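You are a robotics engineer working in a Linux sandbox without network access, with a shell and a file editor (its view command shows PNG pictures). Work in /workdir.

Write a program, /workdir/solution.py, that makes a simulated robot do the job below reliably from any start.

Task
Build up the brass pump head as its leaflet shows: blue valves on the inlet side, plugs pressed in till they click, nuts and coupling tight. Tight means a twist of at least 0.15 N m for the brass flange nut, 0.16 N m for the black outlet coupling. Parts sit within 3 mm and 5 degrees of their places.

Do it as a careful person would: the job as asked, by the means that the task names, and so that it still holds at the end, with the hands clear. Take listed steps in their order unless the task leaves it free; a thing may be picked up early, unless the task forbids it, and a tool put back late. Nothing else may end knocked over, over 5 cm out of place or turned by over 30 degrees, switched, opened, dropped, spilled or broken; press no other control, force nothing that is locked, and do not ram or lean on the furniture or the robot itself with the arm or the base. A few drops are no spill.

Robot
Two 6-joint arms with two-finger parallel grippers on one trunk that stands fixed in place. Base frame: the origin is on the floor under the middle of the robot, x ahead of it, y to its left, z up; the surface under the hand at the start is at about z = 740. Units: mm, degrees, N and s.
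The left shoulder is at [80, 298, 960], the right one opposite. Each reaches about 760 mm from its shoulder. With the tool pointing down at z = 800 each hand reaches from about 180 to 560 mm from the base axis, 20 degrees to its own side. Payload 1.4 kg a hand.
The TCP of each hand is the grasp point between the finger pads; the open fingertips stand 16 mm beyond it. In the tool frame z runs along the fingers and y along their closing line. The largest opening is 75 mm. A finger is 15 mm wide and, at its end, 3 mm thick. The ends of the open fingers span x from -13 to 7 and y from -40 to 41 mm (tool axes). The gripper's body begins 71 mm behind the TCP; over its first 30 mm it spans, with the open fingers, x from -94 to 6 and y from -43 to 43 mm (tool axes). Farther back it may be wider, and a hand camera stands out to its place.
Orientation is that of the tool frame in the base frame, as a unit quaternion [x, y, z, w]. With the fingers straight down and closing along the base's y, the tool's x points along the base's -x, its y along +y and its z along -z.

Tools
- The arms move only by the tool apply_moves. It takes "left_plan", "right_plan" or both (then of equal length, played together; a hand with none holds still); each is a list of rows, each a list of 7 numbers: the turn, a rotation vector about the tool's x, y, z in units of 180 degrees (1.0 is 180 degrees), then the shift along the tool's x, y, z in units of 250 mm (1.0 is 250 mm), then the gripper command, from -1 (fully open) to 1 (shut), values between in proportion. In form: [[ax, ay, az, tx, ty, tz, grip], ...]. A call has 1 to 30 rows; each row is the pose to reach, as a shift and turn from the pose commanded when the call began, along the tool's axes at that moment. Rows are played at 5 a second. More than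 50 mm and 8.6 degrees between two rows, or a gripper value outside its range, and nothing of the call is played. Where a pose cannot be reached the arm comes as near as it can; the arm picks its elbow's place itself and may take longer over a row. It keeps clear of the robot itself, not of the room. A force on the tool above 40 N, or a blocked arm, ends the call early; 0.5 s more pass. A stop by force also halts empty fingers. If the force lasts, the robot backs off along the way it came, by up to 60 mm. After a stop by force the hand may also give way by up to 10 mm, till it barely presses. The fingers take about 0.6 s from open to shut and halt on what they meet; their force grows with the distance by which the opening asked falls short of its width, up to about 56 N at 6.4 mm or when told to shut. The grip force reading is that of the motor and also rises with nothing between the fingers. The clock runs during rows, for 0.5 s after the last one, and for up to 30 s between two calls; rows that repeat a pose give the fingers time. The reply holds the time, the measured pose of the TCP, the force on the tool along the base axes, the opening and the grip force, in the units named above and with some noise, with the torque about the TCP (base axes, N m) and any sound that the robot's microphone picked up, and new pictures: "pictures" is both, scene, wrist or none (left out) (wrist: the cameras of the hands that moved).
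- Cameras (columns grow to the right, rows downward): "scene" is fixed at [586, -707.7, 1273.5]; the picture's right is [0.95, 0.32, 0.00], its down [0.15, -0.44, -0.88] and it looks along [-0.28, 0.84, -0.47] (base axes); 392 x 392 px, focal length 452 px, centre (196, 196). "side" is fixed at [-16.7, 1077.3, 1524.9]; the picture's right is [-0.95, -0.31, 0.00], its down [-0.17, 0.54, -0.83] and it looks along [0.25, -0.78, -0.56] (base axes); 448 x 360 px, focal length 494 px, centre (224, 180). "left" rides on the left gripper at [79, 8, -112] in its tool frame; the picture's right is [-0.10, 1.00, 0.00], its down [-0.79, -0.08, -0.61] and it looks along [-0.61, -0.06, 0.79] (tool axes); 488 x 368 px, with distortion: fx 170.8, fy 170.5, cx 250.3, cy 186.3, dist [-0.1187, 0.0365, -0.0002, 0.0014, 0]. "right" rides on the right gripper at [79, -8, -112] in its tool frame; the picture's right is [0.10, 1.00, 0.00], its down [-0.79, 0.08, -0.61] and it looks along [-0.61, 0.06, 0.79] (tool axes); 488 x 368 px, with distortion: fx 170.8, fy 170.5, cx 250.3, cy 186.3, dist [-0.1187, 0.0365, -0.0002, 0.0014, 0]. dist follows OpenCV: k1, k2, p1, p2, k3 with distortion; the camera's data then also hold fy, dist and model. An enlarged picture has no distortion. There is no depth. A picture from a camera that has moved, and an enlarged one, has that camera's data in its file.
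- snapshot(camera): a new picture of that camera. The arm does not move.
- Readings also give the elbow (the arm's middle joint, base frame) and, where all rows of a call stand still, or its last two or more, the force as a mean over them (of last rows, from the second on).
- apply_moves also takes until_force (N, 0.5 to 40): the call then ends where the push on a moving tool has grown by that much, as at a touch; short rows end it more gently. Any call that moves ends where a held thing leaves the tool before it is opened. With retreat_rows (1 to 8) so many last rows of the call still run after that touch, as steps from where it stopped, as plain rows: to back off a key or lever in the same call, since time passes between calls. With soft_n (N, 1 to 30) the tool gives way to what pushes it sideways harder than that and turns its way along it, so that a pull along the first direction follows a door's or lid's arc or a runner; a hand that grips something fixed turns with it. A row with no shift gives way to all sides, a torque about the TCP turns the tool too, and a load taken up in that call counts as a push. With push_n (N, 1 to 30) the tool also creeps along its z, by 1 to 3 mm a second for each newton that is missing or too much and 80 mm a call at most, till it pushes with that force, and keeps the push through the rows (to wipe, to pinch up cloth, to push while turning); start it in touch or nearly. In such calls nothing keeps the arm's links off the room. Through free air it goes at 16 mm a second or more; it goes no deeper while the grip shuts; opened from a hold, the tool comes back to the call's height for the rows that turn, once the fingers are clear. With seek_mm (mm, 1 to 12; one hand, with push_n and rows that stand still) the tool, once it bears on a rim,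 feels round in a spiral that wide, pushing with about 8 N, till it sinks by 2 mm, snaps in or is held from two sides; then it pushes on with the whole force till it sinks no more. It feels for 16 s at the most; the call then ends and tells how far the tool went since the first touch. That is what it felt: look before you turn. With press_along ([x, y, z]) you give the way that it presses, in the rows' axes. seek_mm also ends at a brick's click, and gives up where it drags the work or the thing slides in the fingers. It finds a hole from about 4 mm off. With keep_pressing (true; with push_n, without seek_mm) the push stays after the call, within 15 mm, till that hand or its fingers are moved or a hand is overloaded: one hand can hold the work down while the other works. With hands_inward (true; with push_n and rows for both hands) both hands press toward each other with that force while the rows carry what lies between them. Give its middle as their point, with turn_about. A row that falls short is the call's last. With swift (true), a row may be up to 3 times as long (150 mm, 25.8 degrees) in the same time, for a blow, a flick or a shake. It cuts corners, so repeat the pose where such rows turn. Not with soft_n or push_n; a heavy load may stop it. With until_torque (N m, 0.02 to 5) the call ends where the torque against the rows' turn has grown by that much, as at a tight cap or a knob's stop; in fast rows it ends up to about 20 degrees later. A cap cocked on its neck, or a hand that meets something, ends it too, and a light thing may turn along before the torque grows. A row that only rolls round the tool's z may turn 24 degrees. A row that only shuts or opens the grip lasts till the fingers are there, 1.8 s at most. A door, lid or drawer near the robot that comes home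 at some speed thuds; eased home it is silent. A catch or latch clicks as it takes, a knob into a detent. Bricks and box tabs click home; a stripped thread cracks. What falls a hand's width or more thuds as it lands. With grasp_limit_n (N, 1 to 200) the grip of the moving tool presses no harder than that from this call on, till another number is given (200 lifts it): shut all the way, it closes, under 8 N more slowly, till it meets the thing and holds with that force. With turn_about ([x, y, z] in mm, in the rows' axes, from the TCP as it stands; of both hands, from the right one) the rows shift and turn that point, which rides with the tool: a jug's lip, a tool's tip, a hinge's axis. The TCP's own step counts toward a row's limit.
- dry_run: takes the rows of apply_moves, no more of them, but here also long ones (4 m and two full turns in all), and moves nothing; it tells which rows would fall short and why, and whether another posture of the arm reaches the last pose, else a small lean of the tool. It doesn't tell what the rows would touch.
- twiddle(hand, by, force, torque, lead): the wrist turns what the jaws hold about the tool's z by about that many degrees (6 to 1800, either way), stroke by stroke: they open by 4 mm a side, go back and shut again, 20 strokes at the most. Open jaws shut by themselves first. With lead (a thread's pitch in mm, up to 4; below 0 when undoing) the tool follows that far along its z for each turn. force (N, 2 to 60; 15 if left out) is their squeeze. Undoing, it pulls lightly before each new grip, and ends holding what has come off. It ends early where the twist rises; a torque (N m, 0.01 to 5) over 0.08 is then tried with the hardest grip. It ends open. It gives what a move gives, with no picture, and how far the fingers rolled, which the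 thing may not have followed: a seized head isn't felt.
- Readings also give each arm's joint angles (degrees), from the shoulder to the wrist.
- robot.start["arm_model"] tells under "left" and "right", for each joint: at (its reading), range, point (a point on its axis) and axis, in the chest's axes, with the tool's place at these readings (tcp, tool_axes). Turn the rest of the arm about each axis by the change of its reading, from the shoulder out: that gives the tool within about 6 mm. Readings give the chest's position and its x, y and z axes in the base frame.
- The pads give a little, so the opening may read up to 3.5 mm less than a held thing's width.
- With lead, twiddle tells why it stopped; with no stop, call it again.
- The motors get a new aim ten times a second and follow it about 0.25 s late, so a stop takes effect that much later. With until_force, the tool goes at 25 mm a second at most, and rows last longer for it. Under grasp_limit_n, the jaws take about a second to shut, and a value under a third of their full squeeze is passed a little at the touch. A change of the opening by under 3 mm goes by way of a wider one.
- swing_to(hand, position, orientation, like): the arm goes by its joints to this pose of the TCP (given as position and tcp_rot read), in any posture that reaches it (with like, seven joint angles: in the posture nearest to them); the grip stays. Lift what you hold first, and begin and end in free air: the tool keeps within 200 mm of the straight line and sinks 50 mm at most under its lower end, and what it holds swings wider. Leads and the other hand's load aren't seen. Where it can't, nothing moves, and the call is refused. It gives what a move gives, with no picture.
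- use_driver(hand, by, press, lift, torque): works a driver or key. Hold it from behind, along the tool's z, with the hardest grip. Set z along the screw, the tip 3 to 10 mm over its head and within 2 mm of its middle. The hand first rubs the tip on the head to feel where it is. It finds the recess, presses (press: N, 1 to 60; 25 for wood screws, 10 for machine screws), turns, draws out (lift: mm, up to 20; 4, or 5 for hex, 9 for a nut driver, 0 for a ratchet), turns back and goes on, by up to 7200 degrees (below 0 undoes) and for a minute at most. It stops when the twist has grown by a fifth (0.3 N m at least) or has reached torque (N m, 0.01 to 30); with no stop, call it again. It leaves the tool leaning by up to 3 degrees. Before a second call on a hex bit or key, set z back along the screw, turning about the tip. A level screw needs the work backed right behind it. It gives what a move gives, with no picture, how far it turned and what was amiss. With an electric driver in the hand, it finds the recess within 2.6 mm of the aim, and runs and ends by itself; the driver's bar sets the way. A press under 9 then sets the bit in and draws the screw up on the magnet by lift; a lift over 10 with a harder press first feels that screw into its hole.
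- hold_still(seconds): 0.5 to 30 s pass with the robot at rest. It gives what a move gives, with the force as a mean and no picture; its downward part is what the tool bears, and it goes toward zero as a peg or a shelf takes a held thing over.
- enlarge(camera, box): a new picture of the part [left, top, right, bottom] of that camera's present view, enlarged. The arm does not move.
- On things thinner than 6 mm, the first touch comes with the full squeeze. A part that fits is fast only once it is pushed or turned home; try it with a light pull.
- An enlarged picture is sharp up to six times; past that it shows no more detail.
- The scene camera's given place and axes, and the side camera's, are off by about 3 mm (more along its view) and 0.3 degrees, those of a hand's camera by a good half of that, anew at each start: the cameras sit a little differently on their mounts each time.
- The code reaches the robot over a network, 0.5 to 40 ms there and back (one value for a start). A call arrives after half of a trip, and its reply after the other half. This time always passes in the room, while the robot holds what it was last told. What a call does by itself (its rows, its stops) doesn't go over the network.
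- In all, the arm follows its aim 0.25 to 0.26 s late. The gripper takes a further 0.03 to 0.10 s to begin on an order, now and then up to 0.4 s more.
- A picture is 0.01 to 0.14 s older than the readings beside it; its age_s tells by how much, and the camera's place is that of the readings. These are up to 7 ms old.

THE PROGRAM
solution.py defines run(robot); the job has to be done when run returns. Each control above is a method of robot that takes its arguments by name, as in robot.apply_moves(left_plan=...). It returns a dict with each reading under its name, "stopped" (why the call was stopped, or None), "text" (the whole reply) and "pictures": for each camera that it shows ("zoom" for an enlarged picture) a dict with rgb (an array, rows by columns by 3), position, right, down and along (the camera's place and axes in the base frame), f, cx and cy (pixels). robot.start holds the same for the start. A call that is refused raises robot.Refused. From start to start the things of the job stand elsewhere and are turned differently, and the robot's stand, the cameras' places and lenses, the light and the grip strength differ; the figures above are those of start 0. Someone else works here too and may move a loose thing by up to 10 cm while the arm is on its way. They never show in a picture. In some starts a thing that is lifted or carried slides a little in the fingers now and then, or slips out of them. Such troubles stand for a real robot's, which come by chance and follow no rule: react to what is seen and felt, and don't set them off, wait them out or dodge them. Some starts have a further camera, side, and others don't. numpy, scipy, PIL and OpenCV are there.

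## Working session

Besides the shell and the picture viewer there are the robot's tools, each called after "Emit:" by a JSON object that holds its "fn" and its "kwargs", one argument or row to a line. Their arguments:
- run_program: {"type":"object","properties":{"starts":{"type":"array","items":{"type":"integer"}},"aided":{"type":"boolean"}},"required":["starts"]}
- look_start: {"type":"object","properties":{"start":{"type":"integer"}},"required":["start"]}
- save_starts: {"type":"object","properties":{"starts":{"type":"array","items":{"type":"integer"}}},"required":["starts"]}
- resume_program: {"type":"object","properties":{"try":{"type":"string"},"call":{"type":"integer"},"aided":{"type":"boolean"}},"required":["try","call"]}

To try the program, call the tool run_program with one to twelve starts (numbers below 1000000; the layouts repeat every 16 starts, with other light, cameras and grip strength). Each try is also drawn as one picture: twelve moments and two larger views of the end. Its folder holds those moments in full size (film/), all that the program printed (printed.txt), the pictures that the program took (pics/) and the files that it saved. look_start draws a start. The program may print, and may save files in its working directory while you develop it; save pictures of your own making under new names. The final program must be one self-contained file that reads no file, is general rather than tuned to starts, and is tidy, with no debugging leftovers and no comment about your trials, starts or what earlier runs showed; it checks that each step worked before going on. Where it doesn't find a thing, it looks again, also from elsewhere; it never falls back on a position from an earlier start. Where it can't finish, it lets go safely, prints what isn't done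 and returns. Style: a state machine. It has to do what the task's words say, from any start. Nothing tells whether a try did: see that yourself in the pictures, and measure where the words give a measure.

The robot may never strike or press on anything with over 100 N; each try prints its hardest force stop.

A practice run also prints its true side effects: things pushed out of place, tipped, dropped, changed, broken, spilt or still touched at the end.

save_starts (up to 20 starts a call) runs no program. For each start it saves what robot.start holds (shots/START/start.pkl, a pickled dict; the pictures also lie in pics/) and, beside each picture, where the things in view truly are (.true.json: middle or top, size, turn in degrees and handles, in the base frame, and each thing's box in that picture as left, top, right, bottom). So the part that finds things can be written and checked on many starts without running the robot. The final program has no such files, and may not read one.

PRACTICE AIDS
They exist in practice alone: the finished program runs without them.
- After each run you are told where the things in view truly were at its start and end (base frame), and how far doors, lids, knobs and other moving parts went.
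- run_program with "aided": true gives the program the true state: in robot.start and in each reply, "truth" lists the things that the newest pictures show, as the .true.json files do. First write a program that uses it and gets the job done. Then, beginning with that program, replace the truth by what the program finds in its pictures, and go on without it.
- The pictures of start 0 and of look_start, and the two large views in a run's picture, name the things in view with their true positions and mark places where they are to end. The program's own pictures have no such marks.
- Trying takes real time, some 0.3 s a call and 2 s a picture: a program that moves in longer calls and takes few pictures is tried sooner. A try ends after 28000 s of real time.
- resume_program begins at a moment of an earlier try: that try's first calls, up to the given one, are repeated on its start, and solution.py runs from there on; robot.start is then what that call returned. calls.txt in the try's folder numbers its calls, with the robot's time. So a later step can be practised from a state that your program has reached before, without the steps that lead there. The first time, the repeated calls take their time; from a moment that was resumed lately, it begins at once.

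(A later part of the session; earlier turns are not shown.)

```bash
cd /workdir && cat src/z_main.py
```

```text
# ----------------------------------------------------------------------------------------------
# The job as a state machine: each state's method does its work and names the next state
# ----------------------------------------------------------------------------------------------

PECKS = np.r_[np.zeros((2, 3)), 1.6 * ring(4), 2.8 * ring(6, 0.3)]    # where a part is tried round its hole
WRIST_FRICTION = 0.28    # N m that are added to a twist, to be sure of it
MOST_TRIES = 10          # for one part


class State(Enum):
    FIND_HEAD = auto()
    SURVEY = auto()
    SEARCH = auto()
    CHOOSE = auto()
    APPROACH = auto()
    RAKE = auto()
    GRASP = auto()
    SET_DOWN = auto()
    CARRY = auto()
    ALIGN = auto()
    INSERT = auto()
    RELEASE = auto()
    CHECK = auto()
    PUSH = auto()
    ENGAGE = auto()
    SCREW = auto()
    REGRIP = auto()
    TIGHTEN = auto()
    RECOVER = auto()
    FINISH = auto()


@dataclass
class Step:
    """One place on the head, and how the work on it has gone so far."""
    kind: Kind
    place: tuple
    pose: Pose = None    # of the part, once it has been offered to its place
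    clicked: bool = False
    tight: bool = False
    tries: int = 0
    mishaps: int = 0
    surveys: int = 0
    pushes: int = 0
    strokes: int = 0


class Job:
    def __init__(self, robot):
        self.robot = robot
        self.arms = [Arm(robot, "left"), Arm(robot, "right")]
        self.steps = [Step(kind, place) for kind in KINDS for place in kind.places]
        self.bench = self.plan = self.held = self.last_seen = None
        self.approaches = self.pecks = 0

    @property
    def step(self):
        return self.steps[0]

    @property
    def kind(self):
        return self.step.kind

    @property
    def seat(self):
        return self.bench.seat(self.kind, self.step.place)

    @property
    def rim(self):
        return self.seat.shifted((self.kind.rim - self.kind.seat) * Z)

    @property
    def span(self):
        """From the middle of the part to the holes by which it goes on."""
        return STUD_Y * (self.kind is COVERS)

    @property
    def height(self):
        """Of the held part's base over the mat, at its higher end."""
        return (self.arm.tool @ self.held @ np.outer([-self.span, self.span], Y))[:, 2].max() - MAT_Z

    @property
    def gripping(self):
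        return self.arm.opening == 0 and self.kind.width - 4.5 < self.arm.width < self.kind.widest + 2

    def use(self, arm):
        if arm is not self.arm:
            travel(self.bench, self.arm, self.arm.rest)
            arm.anchor()
        self.arm = arm

    def go_to(self, tool):
        load = NO_LOAD if self.held is None else self.kind.load(self.held)
        travel(self.bench, self.arm, self.arm.calibration.joints(tool), load)

    def rise(self, height):
        self.arm.glide(self.arm.tool.shifted(height * Z))

    def shut(self, limit=200):
        self.arm.grip(0, limit)
        if not self.gripping:
            raise Mishap(f"the fingers didn't close on the {self.kind.name}")

    def let_go(self):
        self.arm.grip(min(self.arm.width + 11, OPEN))
        self.held = None
        self.rise(35)

    def best_lookout(self, point):
        return min(self.arms, key=lambda arm: lookout(self.bench, arm, point)[0])

    def look_down(self, arm, point):
        self.use(arm)
        arm.opening = OPEN
        travel(self.bench, arm, lookout(self.bench, arm, point)[1])
        self.bench.sight(arm, arm.look(self.bench.head @ HEAD.corners))
        self.bench.scan(arm, point, 190)

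    def seating_cost(self, arm, held):
        if abs((held.inv @ PAD.p)[1]) > 45:
            return math.inf
        return best_seating(self.bench, arm, self.kind, held, self.step.place)[1]

    def plans(self, parts):
        """Ways to go on with one of these parts: to seat it, to set it down better, or to draw it out."""
        bench, spurned = self.bench, self.bench.failed_grips
        for part in (part for part in parts if part.upright):
            yield plan_pick(bench, self.arms, part, self.seating_cost, spurned)
        for part in parts:
            yield plan_pick(bench, self.arms, part, lambda arm, held: best_set_down(bench, arm, self.kind, held)[1], spurned)
        for part in parts:
            yield plan_rake(bench, self.arms, part)

    def watch_part(self, also=np.zeros((0, 3))):
        """Looks how the part sits in the fingers; gives the rest of a picture that also shows these points."""
        arm, shape = self.arm, self.kind.shape
        view = arm.look(np.r_[also, arm.tool @ self.held @ (shape.corners + 14 * unit(shape.corners - shape.middle))])
        prior = arm.mount.inv @ self.held
        play = ([5, 0.6, 4], [6, 4, 1.2]) if self.kind is COVERS else ([3, 0.6, 3], [0.7, 6, 0.7])
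        fit = fit_edges(view, shape, prior, prior, spread_about(self.held, PAD, 0.6, [0.5, 0.7, 0.5]))
        slid = fit_shape(view, shape, prior, spread_about(self.held, PAD, *play))
        note("  held", fit.support, twdeg(prior.twist_to(fit.pose)).round(1), "slid", slid.support, twdeg(prior.twist_to(slid.pose)).round(1))
        if slid.support > fit.support + 0.06:
            fit = slid
        if fit.support > 0.4:
            self.held = arm.mount @ fit.pose
        view.hide(arm.mount.inv @ self.held @ shape.corners, 1.5)
        return view

    def watch_work(self):
        """Looks at the held part and at the head behind it, and tells whether the head was made out."""
        return self.bench.sight(self.arm, self.watch_part(ball(self.rim.p, 60)))

    def see_in_place(self):
        """Looks for the part on its place and notes how it stands; tells whether it is there."""
        kind, step = self.kind, self.step
        view = self.arm.look(np.r_[ball(self.seat @ kind.shape.middle, 55), self.seat @ (1.1 * kind.shape.corners)])
        if not self.bench.sight(self.arm, view):
            return False
        view.screens.append((self.bench.built, self.bench.head))
        guesses = [view.pose.inv @ Pose(self.seat.p + rise * Z) @ spin(Z, self.seat.yaw if kind is COVERS else step.pose.yaw)
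                   for rise in np.arange(0, kind.rim - kind.seat + 1, 2)]
        fit = max((fit_edges(view, kind.shape, guess, guess, spread([0.3, 0.3, 2], [0.3, 0.3, 15 if kind is NUTS else 0.3]))
                   for guess in guesses), key=lambda fit: fit.support)
        note("  seated", fit.support, fit.count, (self.seat.inv @ view.pose @ fit.pose).p)
        if fit.support > 0.45:
            step.pose = Pose([*self.seat.p[:2], (view.pose @ fit.pose).p[2]], step.pose.R)
        return fit.support > 0.45

    def find_head(self):
        """Finds the pump head in any camera, if need be after turning the arms, and parks them."""
        for azimuth in (1, 0.3, -0.3, 1):
            cameras = sorted(self.robot.start["pictures"], key=lambda name: name in ("left", "right"))
            head = next(filter(None, (find_head(self.robot, camera) for camera in cameras)), None)
            for arm in self.arms:
                arm.follow([arm.rest * [1 if head else azimuth, 1, 1, 1, 1, 1]])
                arm.anchor()
            if head:
                self.bench = Bench(head)
                return State.SURVEY
        print("The pump head wasn't found.")
        return State.FINISH

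    def survey(self):
        """Looks over the whole mat, each time from other points."""
        points = np.array([(x, side * y, 0) for side in (-1, 1) for x, y in ((-140, 90), (130, 90), (130, 265), (-140, 265))])
        points = self.bench.head @ (points + 50 * bool(self.step.surveys) * ring(1, 2.4 * self.step.surveys))
        self.step.surveys += 1
        for arm, point in sorted(((self.best_lookout(point), point) for point in points), key=lambda pair: pair[0] is not self.arm):
            self.look_down(arm, point)
        return State.CHOOSE

    def search(self):
        """Looks round where the part was last."""
        point = np.r_[self.last_seen[:2], MAT_Z]
        self.look_down(self.arm if math.isfinite(lookout(self.bench, self.arm, point)[0]) else self.best_lookout(point), point)
        return State.CHOOSE

    def choose(self):
        """Picks the part for the next place."""
        if not self.steps or self.step.tries >= MOST_TRIES:
            return State.FINISH
        self.step.tries += 1
        self.approaches = self.pecks = 0
        parts = sorted((part for part in self.bench.parts if part.kind is self.kind), key=lambda p: norm(p.middle - self.seat.p))
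        self.plan = next(filter(None, self.plans(parts)), None)
        if self.plan:
            return State.APPROACH
        print(f"No {self.kind.name} can be taken." if parts else f"No loose {self.kind.name} was seen.")
        return State.SURVEY if self.step.surveys < 3 else State.FINISH

    def approach(self):
        """Goes over the part, looks at it again and plans anew."""
        plan, part, bench = self.plan, self.plan.part, self.bench
        self.last_seen = part.middle
        if self.kind is COVERS or not plan.opening:
            self.look_down(plan.arm, part.middle)
        else:
            self.use(plan.arm)
            self.arm.opening = plan.opening
            for out in (0, 25, 50, 75):
                hover = plan.hover.shifted(out * (X + 0.5 * Z))
                eye = hover @ self.arm.mount.p
                if np.isinf(STAND.cast(eye, unit(part.pose @ part.kind.shape.corners - 10 * X - eye))[0]).all():
                    break
            self.go_to(hover)
            bench.scan(self.arm, part.middle, 100)
        bench.parts = [other for other in bench.parts if other is not part]
        part = bench.inspect(self.arm, part.middle, part.heading, [kind for kind in KINDS if kind.stuffs == self.kind.stuffs])
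        self.plan = next(filter(None, self.plans([part] if part and part.kind is self.kind else [])), None)
        if not self.plan:
            raise Mishap(f"the {self.kind.name} doesn't lie as it did")
        self.approaches += 1
        changed = self.plan.arm is not self.arm or norm(plan.tool.twist_to(self.plan.tool)[3:]) > 35 * DEG
        if changed and self.approaches < 3:
            return State.APPROACH
        return State.GRASP if self.plan.opening else State.RAKE

    def rake(self):
        """Draws a part away from the robot's stand with the shut fingers."""
        self.use(self.plan.arm)
        arm, tool = self.arm, self.plan.tool
        arm.opening = 0
        self.go_to(self.plan.hover)
        arm.glide(tool.shifted(-2 * Z), 0.15, rest=1)
        note("  behind", arm.tool @ (TIP * Z), arm.tool.p - tool.p)
        peek(self.robot, self.last_seen, 110)
        pull = np.clip(STAND_FRONT + 36 - (tool @ (TIP * Z))[0], 25, 45)
        arm.glide(tool.shifted(pull * X - 4 * Z), 0.1, rest=1)
        note("  raked", arm.tool @ (TIP * Z), arm.force)
        peek(self.robot, self.last_seen, 110)
        arm.glide(arm.tool.shifted(HOVER * (Z + 0.5 * X)))
        self.bench.parts.remove(self.plan.part)
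        return State.SEARCH

    def grasp(self):
        """Takes the part and lifts it."""
        self.use(self.plan.arm)
        arm, plan = self.arm, self.plan
        arm.opening = plan.opening
        self.bench.failed_grips.append(plan.tool)
        off = arm.tool.twist_to(plan.hover)
        if norm(off[:3]) > 5 or norm(off[3:]) > 5 * DEG:
            self.go_to(plan.hover)
        arm.glide(plan.tool, 0.15, rest=1)
        note("  down", arm.tool.p - plan.tool.p)
        self.bench.parts.remove(plan.part)
        self.shut()
        note("  width", arm.width)
        self.bench.failed_grips.pop()
        held = arm.tool.inv @ plan.part.pose
        self.held = held.shifted(-Y * (held @ self.kind.shape.middle)[1])
        arm.glide(plan.hover)
        self.watch_part()
        return State.CARRY if plan.part.upright else State.SET_DOWN

    def set_down(self):
        """Puts the part on a free spot of the mat, to take it anew."""
        arm = self.arm
        tool, cost = best_set_down(self.bench, arm, self.kind, self.held)
        if not math.isfinite(cost):
            raise Mishap(f"there is no room to put the {self.kind.name} down")
        note("  spot", tool.p, cost, "lean", 180 - tool.tilt / DEG, "tilt", (tool @ self.held).tilt / DEG)
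        self.go_to(tool.shifted(HOVER * Z))
        arm.glide(tool.shifted(4 * Z), 0.15)
        sink(arm, PAD.p, arm.tool.p[2] - tool.p[2] + 4)
        note("  set", arm.tool.p - tool.p)
        self.last_seen = arm.tool @ self.held @ self.kind.shape.middle
        self.let_go()
        return State.SEARCH

    def carry(self):
        """Brings the part over its place."""
        if not math.isfinite(self.seating_cost(self.arm, self.held)):
            return State.SET_DOWN
        tool = best_seating(self.bench, self.arm, self.kind, self.held, self.step.place)[0]
        self.go_to(tool.shifted((self.kind.rim - self.kind.seat + 30) * Z))
        self.watch_work()
        self.arm.heard = ""
        return State.ALIGN

    def align(self):
        """Lowers the part, upright, to just over the rim, and looks closely."""
        yaw = (self.arm.tool @ self.held).yaw
        self.step.pose = Pose(self.rim.p) @ spin(Z, yaw - wrap(yaw - self.seat.yaw, math.pi) * bool(self.span))
        self.arm.glide(self.step.pose.shifted(6 * Z) @ self.held.inv, 0.15, rest=1)
        if not self.watch_work():
            raise Mishap(f"the head doesn't show behind the {self.kind.name}")
        return State.INSERT

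    def insert(self):
        """Lets the part sink lightly; if it bears on the rim, it is lifted for another try."""
        arm, kind = self.arm, self.kind
        trim(arm, self.held, self.rim.shifted(PECKS[self.pecks]), self.span, 0.8)
        sink(arm, self.held.p, self.height - kind.rim + 11)
        note("  peck", self.pecks, (arm.tool @ self.held).p - self.rim.p, np.degrees((arm.tool @ self.held).up[:2]),
             self.span * wrap((arm.tool @ self.held).yaw - self.rim.yaw, math.pi), self.height - kind.rim)
        if kind.entered + 2 < self.height < kind.rim - 3.3:
            arm.glide(arm.tool.shifted((kind.entered - 3 - self.height) * Z), 0.1, rest=1)
            note("  in", self.height - kind.entered)
        if self.height < min(kind.entered + 4, kind.rim - 3.3):
            return State.RELEASE
        self.pecks += 1
        if self.pecks == len(PECKS):
            raise Mishap(f"the {kind.name} doesn't go in")
        self.rise(kind.rim + 16 - self.height)
        return State.ALIGN

    def release(self):
        """Lets go of the part in its place; a plug is pressed home first."""
        if self.kind is PLUGS:
            press(self.arm, self.held.p, 19)
            self.step.clicked = self.arm.clicked
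        self.let_go()
        return State.CHECK

    def check(self):
        """Looks whether the part is where it belongs."""
        kind, step = self.kind, self.step
        for shift in (15 * Z + 20 * Y, 15 * Z + 20 * X - 30 * Y, None):
            if self.see_in_place():
                break
            if shift is None:
                step.pose, self.last_seen = None, self.seat.p
                raise Mishap(f"the {kind.name} isn't in its place")
            self.arm.glide(self.arm.tool.shifted(shift), rest=1)
        proud = step.pose.p[2] - self.seat.p[2] > 1.8
        if kind.twist and (proud or not step.tight):
            return State.ENGAGE
        if proud or (kind is PLUGS and not step.clicked and not step.pushes):
            return State.PUSH
        self.bench.build_in(kind, self.steps.pop(0).place)
        return State.CHOOSE

    def push(self):
        """Presses on a part that stands proud, with the shut fingers."""
        arm = self.arm
        self.step.pushes += 1
        if self.step.pushes > 3:
            return State.FINISH
        arm.grip(0)
        arm.heard = ""
        arm.glide(arm.tool.shifted(self.step.pose.p + (self.kind.shape.height + 5) * Z - arm.tool @ (TIP * Z)), 0.15)
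        sink(arm, TIP * Z, 8 + self.step.pose.p[2] - self.seat.p[2])
        press(arm, TIP * Z, 25 if self.kind is PLUGS else 7)
        self.step.clicked |= arm.clicked
        self.rise(35)
        arm.grip(OPEN / 2)
        return State.CHECK

    def engage(self):
        """Puts the open fingers round the part that is to be screwed on."""
        self.plan = plan_strokes(self.bench, self.arms, self.kind, self.step.place)
        if not self.plan:
            raise Mishap(f"there is no room to turn the {self.kind.name}")
        note("  strokes", self.plan.arm.side, np.degrees([self.plan.lean, self.plan.first, self.plan.last]), self.plan.cost)
        self.use(self.plan.arm)
        self.arm.opening = self.kind.widest + 16
        heading = self.plan.start(self.step.pose)
        self.go_to(self.plan.tool(self.step.pose, heading).shifted(30 * Z))
        self.see_in_place()
        self.arm.glide(self.plan.tool(self.step.pose, heading), 0.15, rest=1)
        return State.SCREW

    def screw(self):
        """Makes one stroke, with a grip that slips before the thread is harmed."""
        arm, step, strokes = self.arm, self.step, self.plan
        step.strokes += 1
        if step.strokes * (strokes.first - strokes.last) > 16 * 2 * math.pi:
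            return State.FINISH
        self.shut(30)
        start = strokes.heading(arm.tool)
        note("  start", (arm.tool.p - strokes.tool(step.pose, start).p).round(1), arm.width)
        resisted = stroke(arm, step.pose.p, start - strokes.last, self.kind.pitch)
        end = strokes.heading(arm.tool)
        note("  stroke", step.strokes, resisted, (start - end) / DEG, (arm.tool.p - strokes.tool(step.pose, end).p).round(1), arm.width, arm.torque)
        descent = min((start - end) * self.kind.pitch / (2 * math.pi), step.pose.p[2] - self.seat.p[2])
        step.pose = Pose(step.pose.p - descent * Z) @ spin(Z, end)
        return State.TIGHTEN if resisted else State.REGRIP

    def regrip(self):
        """Opens and swings back for the next stroke, with a look at the part's height now and then."""
        arm, step, strokes = self.arm, self.step, self.plan
        arm.grip(self.kind.widest + 16)
        headings = np.linspace(strokes.heading(arm.tool), strokes.start(step.pose), 20)
        arm.follow(arm.calibration.joints(strokes.tool(step.pose, headings)), 0.95)
        if step.strokes % 5 == 0:
            self.see_in_place()
        return State.SCREW

    def tighten(self):
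        """Draws the part tight; if it turns freely after all, the strokes go on."""
        self.shut()
        self.step.tight = wrench(self.arm, self.step.pose.p, self.kind.twist + WRIST_FRICTION)
        self.arm.play([self.arm.q + BALANCE])
        if not self.step.tight:
            return State.REGRIP
        self.let_go()
        return State.CHECK

    def recover(self):
        """Gets the hand clear after a mishap, and finds out how things stand."""
        if not self.steps or self.bench is None or self.step.mishaps >= MOST_TRIES:
            return State.FINISH
        self.step.mishaps += 1
        if self.held is not None and self.gripping:
            self.step.pose = None
            self.rise(30)
            return State.SET_DOWN
        if self.held is not None:
            self.held, self.last_seen = None, self.arm.tool.p
        if self.arm.opening == 0 and self.arm.width > 3:
            self.let_go()
        else:
            self.rise(30)
        if self.step.pose is not None:
            self.arm.grip(OPEN / 2)
            return State.CHECK
        return State.SURVEY if self.last_seen is None else State.SEARCH

    def finish(self):
        """Lets go of whatever is held where it rests, parks the arm and reports."""
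        for kind in KINDS:
            missing = sum(step.kind is kind for step in self.steps)
            if missing:
                print(f"Not done: {missing} x {kind.name}")
        if not self.steps:
            print("The pump head is built up.")
        if self.held is not None:
            sink(self.arm, PAD.p, self.height)
        if self.bench is not None:
            self.let_go()
            travel(self.bench, self.arm, self.arm.rest)
        return None


def run(robot):
    job, state = Job(robot), State.FIND_HEAD
    while state is not None:
        try:
            state = getattr(job, state.name.lower())()
        except (Mishap, robot.Refused) as trouble:
            print(f"{state.name}: {trouble}")
            state = None if state is State.FINISH else State.RECOVER
```

```bash
cd /workdir && cat src/a_geometry.py src/d_arm.py src/e_room.py
```

```text
import copy
import math
from dataclasses import dataclass
from enum import Enum, auto

import cv2
import numpy as np
from scipy.spatial.transform import Rotation

# ----------------------------------------------------------------------------------------------
# Geometry. Lengths are in mm; a twist is a shift and a rotation vector (radians).
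# ----------------------------------------------------------------------------------------------

X, Y, Z = np.eye(3)
DEG = math.pi / 180
norm = np.linalg.norm


def unit(v):
    return v / (norm(v, axis=-1, keepdims=True) + 1e-12)


def turn(rotvec):
    return Rotation.from_rotvec(rotvec).as_matrix()


def rotvec(R):
    return Rotation.from_matrix(R).as_rotvec()


def skew(v):
    return np.array([[0, -v[2], v[1]], [v[2], 0, -v[0]], [-v[1], v[0], 0]])


def wrap(angle, period=2 * math.pi):
    return (angle + period / 2) % period - period / 2


def ring(n, start=0.0):
    angles = start + np.arange(n) * 2 * math.pi / n
    return np.c_[np.cos(angles), np.sin(angles), np.zeros(n)]


def spread(shift, angle):
    """Covariance of a twist from its deviations in mm and degrees (one number or three each)."""
    return np.diag(np.r_[np.ones(3) * shift, np.ones(3) * angle * DEG] ** 2)


class Pose:
    """A rigid placement or a stack of them; pose @ other chains two of them or moves points."""

    def __init__(self, p=(0, 0, 0), R=np.eye(3)):
        self.p, self.R = np.asarray(p, float), np.asarray(R, float)
        if self.p.shape[:-1] != self.R.shape[:-2]:
            self.p, self.R = self.p + 0 * self.R[..., 0], self.R + 0 * self.p[..., None]

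    def __matmul__(self, other):
        if isinstance(other, Pose):
            return Pose((self.R @ other.p[..., None])[..., 0] + self.p, self.R @ other.R)
        points = np.asarray(other)
        return points @ self.R.swapaxes(-1, -2) + (self.p if points.ndim == 1 else self.p[..., None, :])

    def __getitem__(self, k):
        return Pose(self.p[k], self.R[k])

    @property
    def inv(self):
        return Pose(-(self.p[..., None, :] @ self.R)[..., 0, :], self.R.swapaxes(-1, -2))

    @property
    def up(self):
        return self.R[..., 2]

    @property
    def tilt(self):
        return np.arccos(np.clip(self.R[..., 2, 2], -1, 1))

    @property
    def yaw(self):
        return np.arctan2(self.R[..., 1, 0] - self.R[..., 0, 1], self.R[..., 0, 0] + self.R[..., 1, 1])

    @property
    def adjoint(self):
        """Turns a twist in this pose's own axes into one in the outer axes."""
        return np.block([[self.R, skew(self.p) @ self.R], [np.zeros((3, 3)), self.R]])

    def shifted(self, shift):
        return Pose(self.p + shift, self.R)

    def twisted(self, twist):
        return self @ Pose(twist[..., :3], turn(twist[..., 3:]))

    def twist_to(self, other):
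        step = self.inv @ other
        return np.concatenate([step.p, rotvec(step.R)], -1)


def spin(axis, angle):
    """The turn about an axis by an angle, or a stack of turns for several angles."""
    return Pose(R=turn(np.multiply.outer(angle, axis)))


def ball(centre, radius):
    """Points all over a sphere."""
    return centre + radius * np.r_[ring(8), [Z, -Z], (ring(8) + Z) * 0.71, (ring(8) - Z) * 0.71]


def spread_about(pose, pivot, shift, angle):
    """Covariance of a pose's twist, from deviations given in the frame pivot."""
    adjoint = (pose.inv @ pivot).adjoint
    return adjoint @ spread(shift, angle) @ adjoint.T


def combinations(*choices):
    """For each list of choices, a column of the table that combines them in every way."""
    return [column.ravel() for column in np.meshgrid(*choices, indexing="ij")]
# ----------------------------------------------------------------------------------------------
# The arms. Their joints are: azimuth, shoulder, elbow, wrist pitch, wrist side and roll.
# ----------------------------------------------------------------------------------------------

AZIMUTH, SHOULDER, ELBOW, PITCH, SIDE, ROLL = range(6)
AXES = (Z, Y, Y, Y, X, Z)
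LINKS = np.array([(20, 0, 0), (0, 0, 264), (-60, 0, 245), (0, 0, 74), (0, 0, 0), (44, 0, 166.3)])
LOWEST = np.array([-140, -85, 24, -87, -80, -117]) * DEG
HIGHEST = np.array([140, 115, 172, 87, 80, 117]) * DEG
FRICTION = np.array([0.3, 0.27, 0.3, 0.6, 0.7, 0.8]) * DEG     # how far an aim must lead its joint,
LOAD_FRICTION = np.array([0, 0.27, 0.22, 0.6, 0.4, 0]) * DEG   # and more for each 100 mm of lever
BALANCE = np.array([0, -0.2, -0.1, -0.1, 0, 0]) * DEG          # the lead at which a joint is at ease
STIFFNESS = np.array([80, 80, 80, 10, 10, 10]) * 1000.0        # N mm for each radian of lead
SIDE_READING = np.array([0, 0, 0, 0, 90, 0])                   # what a straight wrist reads
OPEN = 75.0


class Mishap(Exception):
    """A step didn't go as it should."""


class Chain:
    """An arm's nominal kinematics, for one set of joint angles or a stack of them."""

    def __init__(self, foot):
        self.foot = np.asarray(foot, float)

    def frames(self, q):
        """The tool's pose, and each joint's axis with a point on it."""
        frame, axes, points = Pose(self.foot), [], []
        for angle, axis, link in zip(np.moveaxis(q, -1, 0), AXES, LINKS):
            frame = frame @ spin(axis, angle)
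            axes.append(frame.R @ axis)
            points.append(frame.p)
            frame = frame @ Pose(link)
        return frame, np.stack(axes, -2), np.stack(points, -2)

    def pose(self, q):
        return self.frames(q)[0]

    def jacobian(self, q, point=(0, 0, 0)):
        """How a point of the tool moves and the tool turns with each joint, in the base's axes."""
        tool, axes, points = self.frames(q)
        return np.r_[np.cross(axes, tool @ point - points).T, axes.T]

    def levers(self, q):
        """The lever of the hand's weight about each joint, in units of 100 mm."""
        tool, axes, points = self.frames(q)
        return (np.cross(Z, (tool @ (-20, 0, -100))[..., None, :] - points) * axes).sum(-1) / 100

    def friction(self, q):
        return FRICTION + LOAD_FRICTION * abs(self.levers(q))

    def joints(self, tool):
        """The angles that give a pose; where it is too far, the elbow's is below its range."""
        wrist = tool @ -LINKS[ROLL] - self.foot
        azimuth = np.arctan2(wrist[..., 1], wrist[..., 0])
        R = spin(Z, -azimuth).R @ tool.R
        pitch = np.arctan2(R[..., 0, 2], R[..., 2, 2]) % (2 * math.pi)
        out = norm(wrist[..., :2], axis=-1) - LINKS[AZIMUTH, 0] - LINKS[PITCH, 2] * np.sin(pitch)
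        up = wrist[..., 2] - LINKS[PITCH, 2] * np.cos(pitch)
        upper, fore = norm(LINKS[SHOULDER]), norm(LINKS[ELBOW])
        bend = np.arccos(np.clip((out ** 2 + up ** 2 - upper ** 2 - fore ** 2) / (2 * upper * fore), -1, 1))
        shoulder = np.arctan2(out, up) - np.arctan2(fore * np.sin(bend), upper + fore * np.cos(bend))
        elbow = bend - math.atan2(LINKS[ELBOW, 0], LINKS[ELBOW, 2])
        return np.stack([azimuth, shoulder, elbow, pitch - shoulder - elbow,
                         -np.arcsin(np.clip(R[..., 1, 2], -1, 1)), np.arctan2(R[..., 1, 0], R[..., 1, 1])], -1)


def slack(q):
    """How far joint angles are inside their ranges."""
    return np.minimum(q - LOWEST, HIGHEST - q).min(-1)


class Calibration:
    """What lies between an arm's readings and its hand's true pose, learned by a Kalman filter.

    The state's rows are the joints' offsets, play and sag, a twist of the arm's foot, one of the
    hand, and a remainder that holds only near the posture in which it was seen.
    """

    def __init__(self, chain):
        self.chain, self.seen_at = chain, np.zeros(6)
        self.state = np.zeros((6, 6))
        self.state[1] = np.array([-0.19, -0.11, -0.03, -0.09, -0.15, -0.15]) * DEG
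        self.state[2] = np.array([0, 0.07, 0, 0.7, 0.4, 0.35]) * DEG
        self.remainder = spread(0.7, 0.2)
        self.covariance = np.diag(np.r_[
            (np.array([0.7, 0.7, 0.7, 2, 2, 3] + [0.03] * 6 + [0.01, 0.1, 0.1, 0.2, 0.2, 0.5]) * DEG) ** 2,
            np.diag(spread([7, 7, 3], 0.5)), np.diag(spread(2, 0.4)), np.diag(self.remainder)])

    def _causes(self, q, lead):
        return np.array([np.ones_like(q), np.clip(lead / self.chain.friction(q), -1, 1), self.chain.levers(q)])

    def _error(self, q, lead):
        return np.einsum("c...j,cj->...j", self._causes(q, lead), self.state[:3])

    @property
    def base(self):
        return Pose(self.chain.foot).twisted(self.state[3]) @ Pose(-self.chain.foot)

    @property
    def hand(self):
        return Pose().twisted(self.state[4] + self.state[5])

    def pose(self, q, lead=0.0):
        return self.base @ self.chain.pose(q + self._error(q, lead)) @ self.hand

    def joints(self, tool):
        q = self.chain.joints(self.base.inv @ tool @ self.hand.inv)
        return q - self._error(q, 0.0)

    def _jacobian(self, q, lead):
        tool = self.chain.pose(q)
        by_joint = np.kron(np.eye(2), tool.R.T) @ self.chain.jacobian(q)
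        return np.hstack([by_joint * cause for cause in self._causes(q, lead)]
                         + [(tool.inv @ Pose(self.chain.foot)).adjoint, np.eye(6), np.eye(6)])

    def doubt(self, q, lead):
        """Moves the filter on to this posture and gives the covariance of the hand's twist."""
        keep = math.exp(-norm(q - self.seen_at) / (25 * DEG) - 0.03)
        self.seen_at = q
        self.state[5] *= keep
        self.covariance[30:] *= keep
        self.covariance[:, 30:] *= keep
        self.covariance[30:, 30:] += (1 - keep ** 2) * self.remainder
        jacobian = self._jacobian(q, lead)
        return jacobian @ self.covariance @ jacobian.T

    def learn(self, q, lead, tool, information, pull):
        """Takes in a sighting of the hand at the pose tool."""
        jacobian = self._jacobian(q, lead)
        self.covariance = np.linalg.inv(np.linalg.inv(self.covariance) + jacobian.T @ information @ jacobian)
        change = self.covariance @ jacobian.T @ (information @ self.pose(q, lead).twist_to(tool) + pull)
        self.state += change.reshape(6, 6)


def row_counts(poses):
    """How many rows each step along a stack of poses takes at full speed."""
    steps = poses[:-1].twist_to(poses[1:])
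    return np.maximum(norm(steps[:, :3], axis=1) / 48, norm(steps[:, 3:], axis=1) / (8.3 * DEG))


class Arm:
    """One arm with its gripper and camera. q holds its read joint angles, aim the commanded ones."""

    def __init__(self, robot, side):
        self.robot, self.side = robot, side
        model = robot.start["arm_model"][side]
        mirror = model["axis"][0][2]
        self.signs = np.array([mirror, 1, 1, 1, mirror, mirror])
        self.chain = Chain(np.r_[model["point"][0][:2], 0] + np.round(robot.start["chest position"]))
        self.calibration = Calibration(self.chain)
        self.lens = robot.start["pictures"][side]
        self.aim = self._angles(model["at"])
        self.mount = self.chain.pose(self.aim).inv @ camera_pose(self.lens)
        self.opening, self.heard = OPEN, ""
        self.rest = np.array([math.copysign(50, self.chain.foot[1]), 0, 100, 75, 0, 0]) * DEG
        self._take(robot.start)

    def _angles(self, reading):
        return (np.delete(reading, 2) - SIDE_READING) * self.signs * DEG

    def _take(self, reply):
        q = self._angles(reply[self.side + "_joint angles"])
        jacobian = self.chain.jacobian(q)[:3]
        miss = reply[self.side + "_position"] - self.chain.pose(q).p
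        self.q = q + jacobian.T @ np.linalg.solve(jacobian @ jacobian.T + 200 ** 2 * np.eye(3), miss)
        self.width = reply[self.side + "_width"]
        self.force = np.array(reply[self.side + "_wrist_force"])
        self.torque = np.array(reply[self.side + "_ft_torque"])
        self.heard += str(reply.get("heard", ""))

    @property
    def tool(self):
        return self.calibration.pose(self.q, self.aim - self.q)

    @property
    def resting(self):
        return abs(self.q - self.rest).max() < 5 * DEG

    @property
    def clicked(self):
        return "snap" in self.heard or "click" in self.heard

    @property
    def friction(self):
        return self.chain.friction(self.q)

    def play(self, aims, opening=None, **options):
        """Sends the joints' aims as rows; tells whether a stop on torque ended them."""
        self.opening = self.opening if opening is None else opening
        aims = np.r_[[self.aim], aims]
        counts = np.ceil(1.02 * row_counts(self.chain.pose(aims)) + 1e-6).astype(int)
        aims = np.concatenate([np.linspace(a, b, n + 1)[1:] for a, b, n in zip(aims, aims[1:], counts)])
        for part in np.array_split(aims, math.ceil(len(aims) / 30)):
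            steps = self.chain.pose(self.aim).twist_to(self.chain.pose(part))
            rows = np.c_[steps[:, 3:] / math.pi, steps[:, :3] / 250, np.full(len(part), 1 - 2 * self.opening / OPEN)]
            reply = self.robot.apply_moves(**{self.side + "_plan": rows.tolist()}, **options)
            self._take(reply)
            self.aim = part[-1]
            if reply["stopped"] or "short by" in reply["text"]:
                self.aim = self.q + BALANCE
                self.anchor()
            if reply["stopped"] and "torque" not in reply["stopped"]:
                raise Mishap(f"the {self.side} arm was stopped: {reply['stopped']}")
            if reply["stopped"]:
                return True
        return False

    def anchor(self):
        """Sets the aim outright, for rows count from it and a stop leaves it unknown."""
        tool = self.chain.pose(self.aim)
        reading = np.insert(self.aim * self.signs / DEG + SIDE_READING, 2, 0)
        try:
            self._take(self.robot.swing_to(hand=self.side, position=tool.p.tolist(), like=reading.tolist(),
                                           orientation=Rotation.from_matrix(tool.R).as_quat().tolist()))
        except self.robot.Refused:
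            self.aim = self.q

    @property
    def eased(self):
        """An aim close to the present one at which no joint is about to slip."""
        return self.q + BALANCE + np.clip(self.aim - self.q - BALANCE, -0.4 * self.friction, 0.4 * self.friction)

    def bearing_down(self, q, point, force):
        """The aim at which a point of the tool presses down with a force."""
        torques = self.chain.jacobian(q, point)[2] * -force
        return q + BALANCE + torques / STIFFNESS + self.chain.friction(q) * (np.arange(6) == SHOULDER)

    def follow(self, path, speed=0.9, rest=0):
        """Moves along joint angles, with each aim leading its joint by as much as friction needs."""
        path = np.r_[[self.q], path]
        along = np.r_[0, np.cumsum(row_counts(self.chain.pose(path)) + 1e-9)]
        count = math.ceil(along[-1] / speed) + 2
        pace = np.minimum(np.minimum(np.arange(count, 0, -1), np.arange(count) + 1), 3)
        stops = np.cumsum(pace) / pace.sum() * along[-1]
        at, way, aims = self.q, np.zeros(6), []
        for q in np.transpose([np.interp(stops, along, angles) for angles in path.T]):
            moves = ((q - at) * way > 0) | (abs(q - at) > 0.1 * DEG)
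            at, way = np.where(moves, q, at), np.where(moves, np.sign(q - at), way)
            aims.append(at + BALANCE + self.chain.friction(at) * way)
        self.play(aims + aims[-1:] * rest)

    def glide(self, tool, speed=0.3, rest=0):
        """Moves the tool straight to a pose, or as far towards it as the joints allow."""
        path = self.calibration.joints(self.tool.twisted(np.outer(np.linspace(0, 1, 9)[1:], self.tool.twist_to(tool))))
        path = path[np.minimum.accumulate(slack(path)) > 1 * DEG]
        if len(path):
            self.follow(path, speed, rest)

    def grip(self, opening, limit=200):
        self.play([self.eased])
        self.play([self.aim], opening, grasp_limit_n=limit)

    def look(self, points, least=0.0):
        """An enlarged picture round these points, without the gripper; None if they are out of view."""
        box = picture_box(self.lens, (self.tool @ self.mount).inv @ points, least)
        if box is None:
            return None
        picture = self.robot.enlarge(camera=self.side, box=box)["pictures"]["zoom"]
        self.q = self.chain.joints(camera_pose(picture) @ self.mount.inv)
        to_camera = self.mount.inv.adjoint
        doubt = to_camera @ self.calibration.doubt(self.q, self.aim - self.q) @ to_camera.T
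        view = View(picture, self.tool @ self.mount, doubt)
        for piece in gripper_pieces(self.width + (7 if self.opening < self.width - 3 else 0)):
            view.hide(self.mount.inv @ piece, 2.0)
        return view

    def learn(self, view, fit, place):
        """Refines the calibration by the fit of a thing whose place is known."""
        to_thing = (self.mount @ fit.pose).inv.adjoint
        self.calibration.learn(self.q, self.aim - self.q, place @ (self.mount @ fit.pose).inv,
                               to_thing.T @ fit.information @ to_thing, -to_thing.T @ fit.pull)
        view.pose = self.tool @ self.mount
# ----------------------------------------------------------------------------------------------
# The robot's own body: its stand as a shape, and an arm as a cloud of balls (x, y, z, radius)
# ----------------------------------------------------------------------------------------------

STAND_FRONT = 163.0
STAND = Shape([box(BLACK, -65, STAND_FRONT, -436, 436, 804, 857), Round(BLACK, 857, 1500, 45)]
              + [Round(BLACK, 857, 1020, 52, at=(60, y)) for y in (-300, 300)])


def ball_row(a, b, count, radius):
    return np.c_[np.linspace(a, b, count), np.full(count, radius)]


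FINGER_BALLS = np.concatenate([
    ball_row((7 - r, r, z), (back + r, r, z), count, r)
    for z, back, r, count in ((14.5, -8, 1.5, 4), (10.5, -12, 1.8, 5), (6, -17, 2.3, 5), (1, -22, 2.7, 5),
                              (-5, -28, 3.2, 6), (-12, -35, 4, 6), (-21, -45, 5.2, 6), (-32, -58, 7, 6),
                              (-45, -74, 9.5, 6), (-62, -96, 11, 6))])
HAND_BALLS = np.concatenate(
    [ball_row((-8, y, -85), (-80, y, -85), 4, 15) for y in (-29, 0, 29)]
    + [ball_row((-44, 0, -115), (-44, 0, -180), 3, 34), ball_row((0, 0, -122), (66, 0, -126), 5, 10),
       ball_row((88, -6, -126), (88, 6, -126), 2, 15)])
NO_LOAD = np.zeros((0, 4))


def hand_balls(width):
    return np.concatenate([(FINGER_BALLS + [0, width / 2, 0, 0]) * [1, side, 1, 1] for side in (-1, 1)] + [HAND_BALLS])


def arm_balls(arm, q, width, load=NO_LOAD):
    """Centres for each of a stack of postures, and radii; load has more balls in the tool's frame."""
    hand = np.r_[hand_balls(width), load]
    _, axes, points = arm.chain.frames(q)
    links = np.concatenate([np.linspace(points[:, ELBOW], points[:, PITCH], 6, axis=1),
                            (points[:, SIDE] - 52 * axes[:, SIDE])[:, None]], 1)
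    return np.concatenate([arm.calibration.pose(q) @ hand[:, :3], links], 1), np.r_[hand[:, 3], [42] * 7]


def allowed(arm, q, width):
    """Which postures the robot lets its hand take so near the stand; it goes by its readings."""
    hand = hand_balls(width)
    return STAND.gaps(arm.chain.pose(q) @ hand[:, :3], hand[:, 3]).min(1) > 3
```

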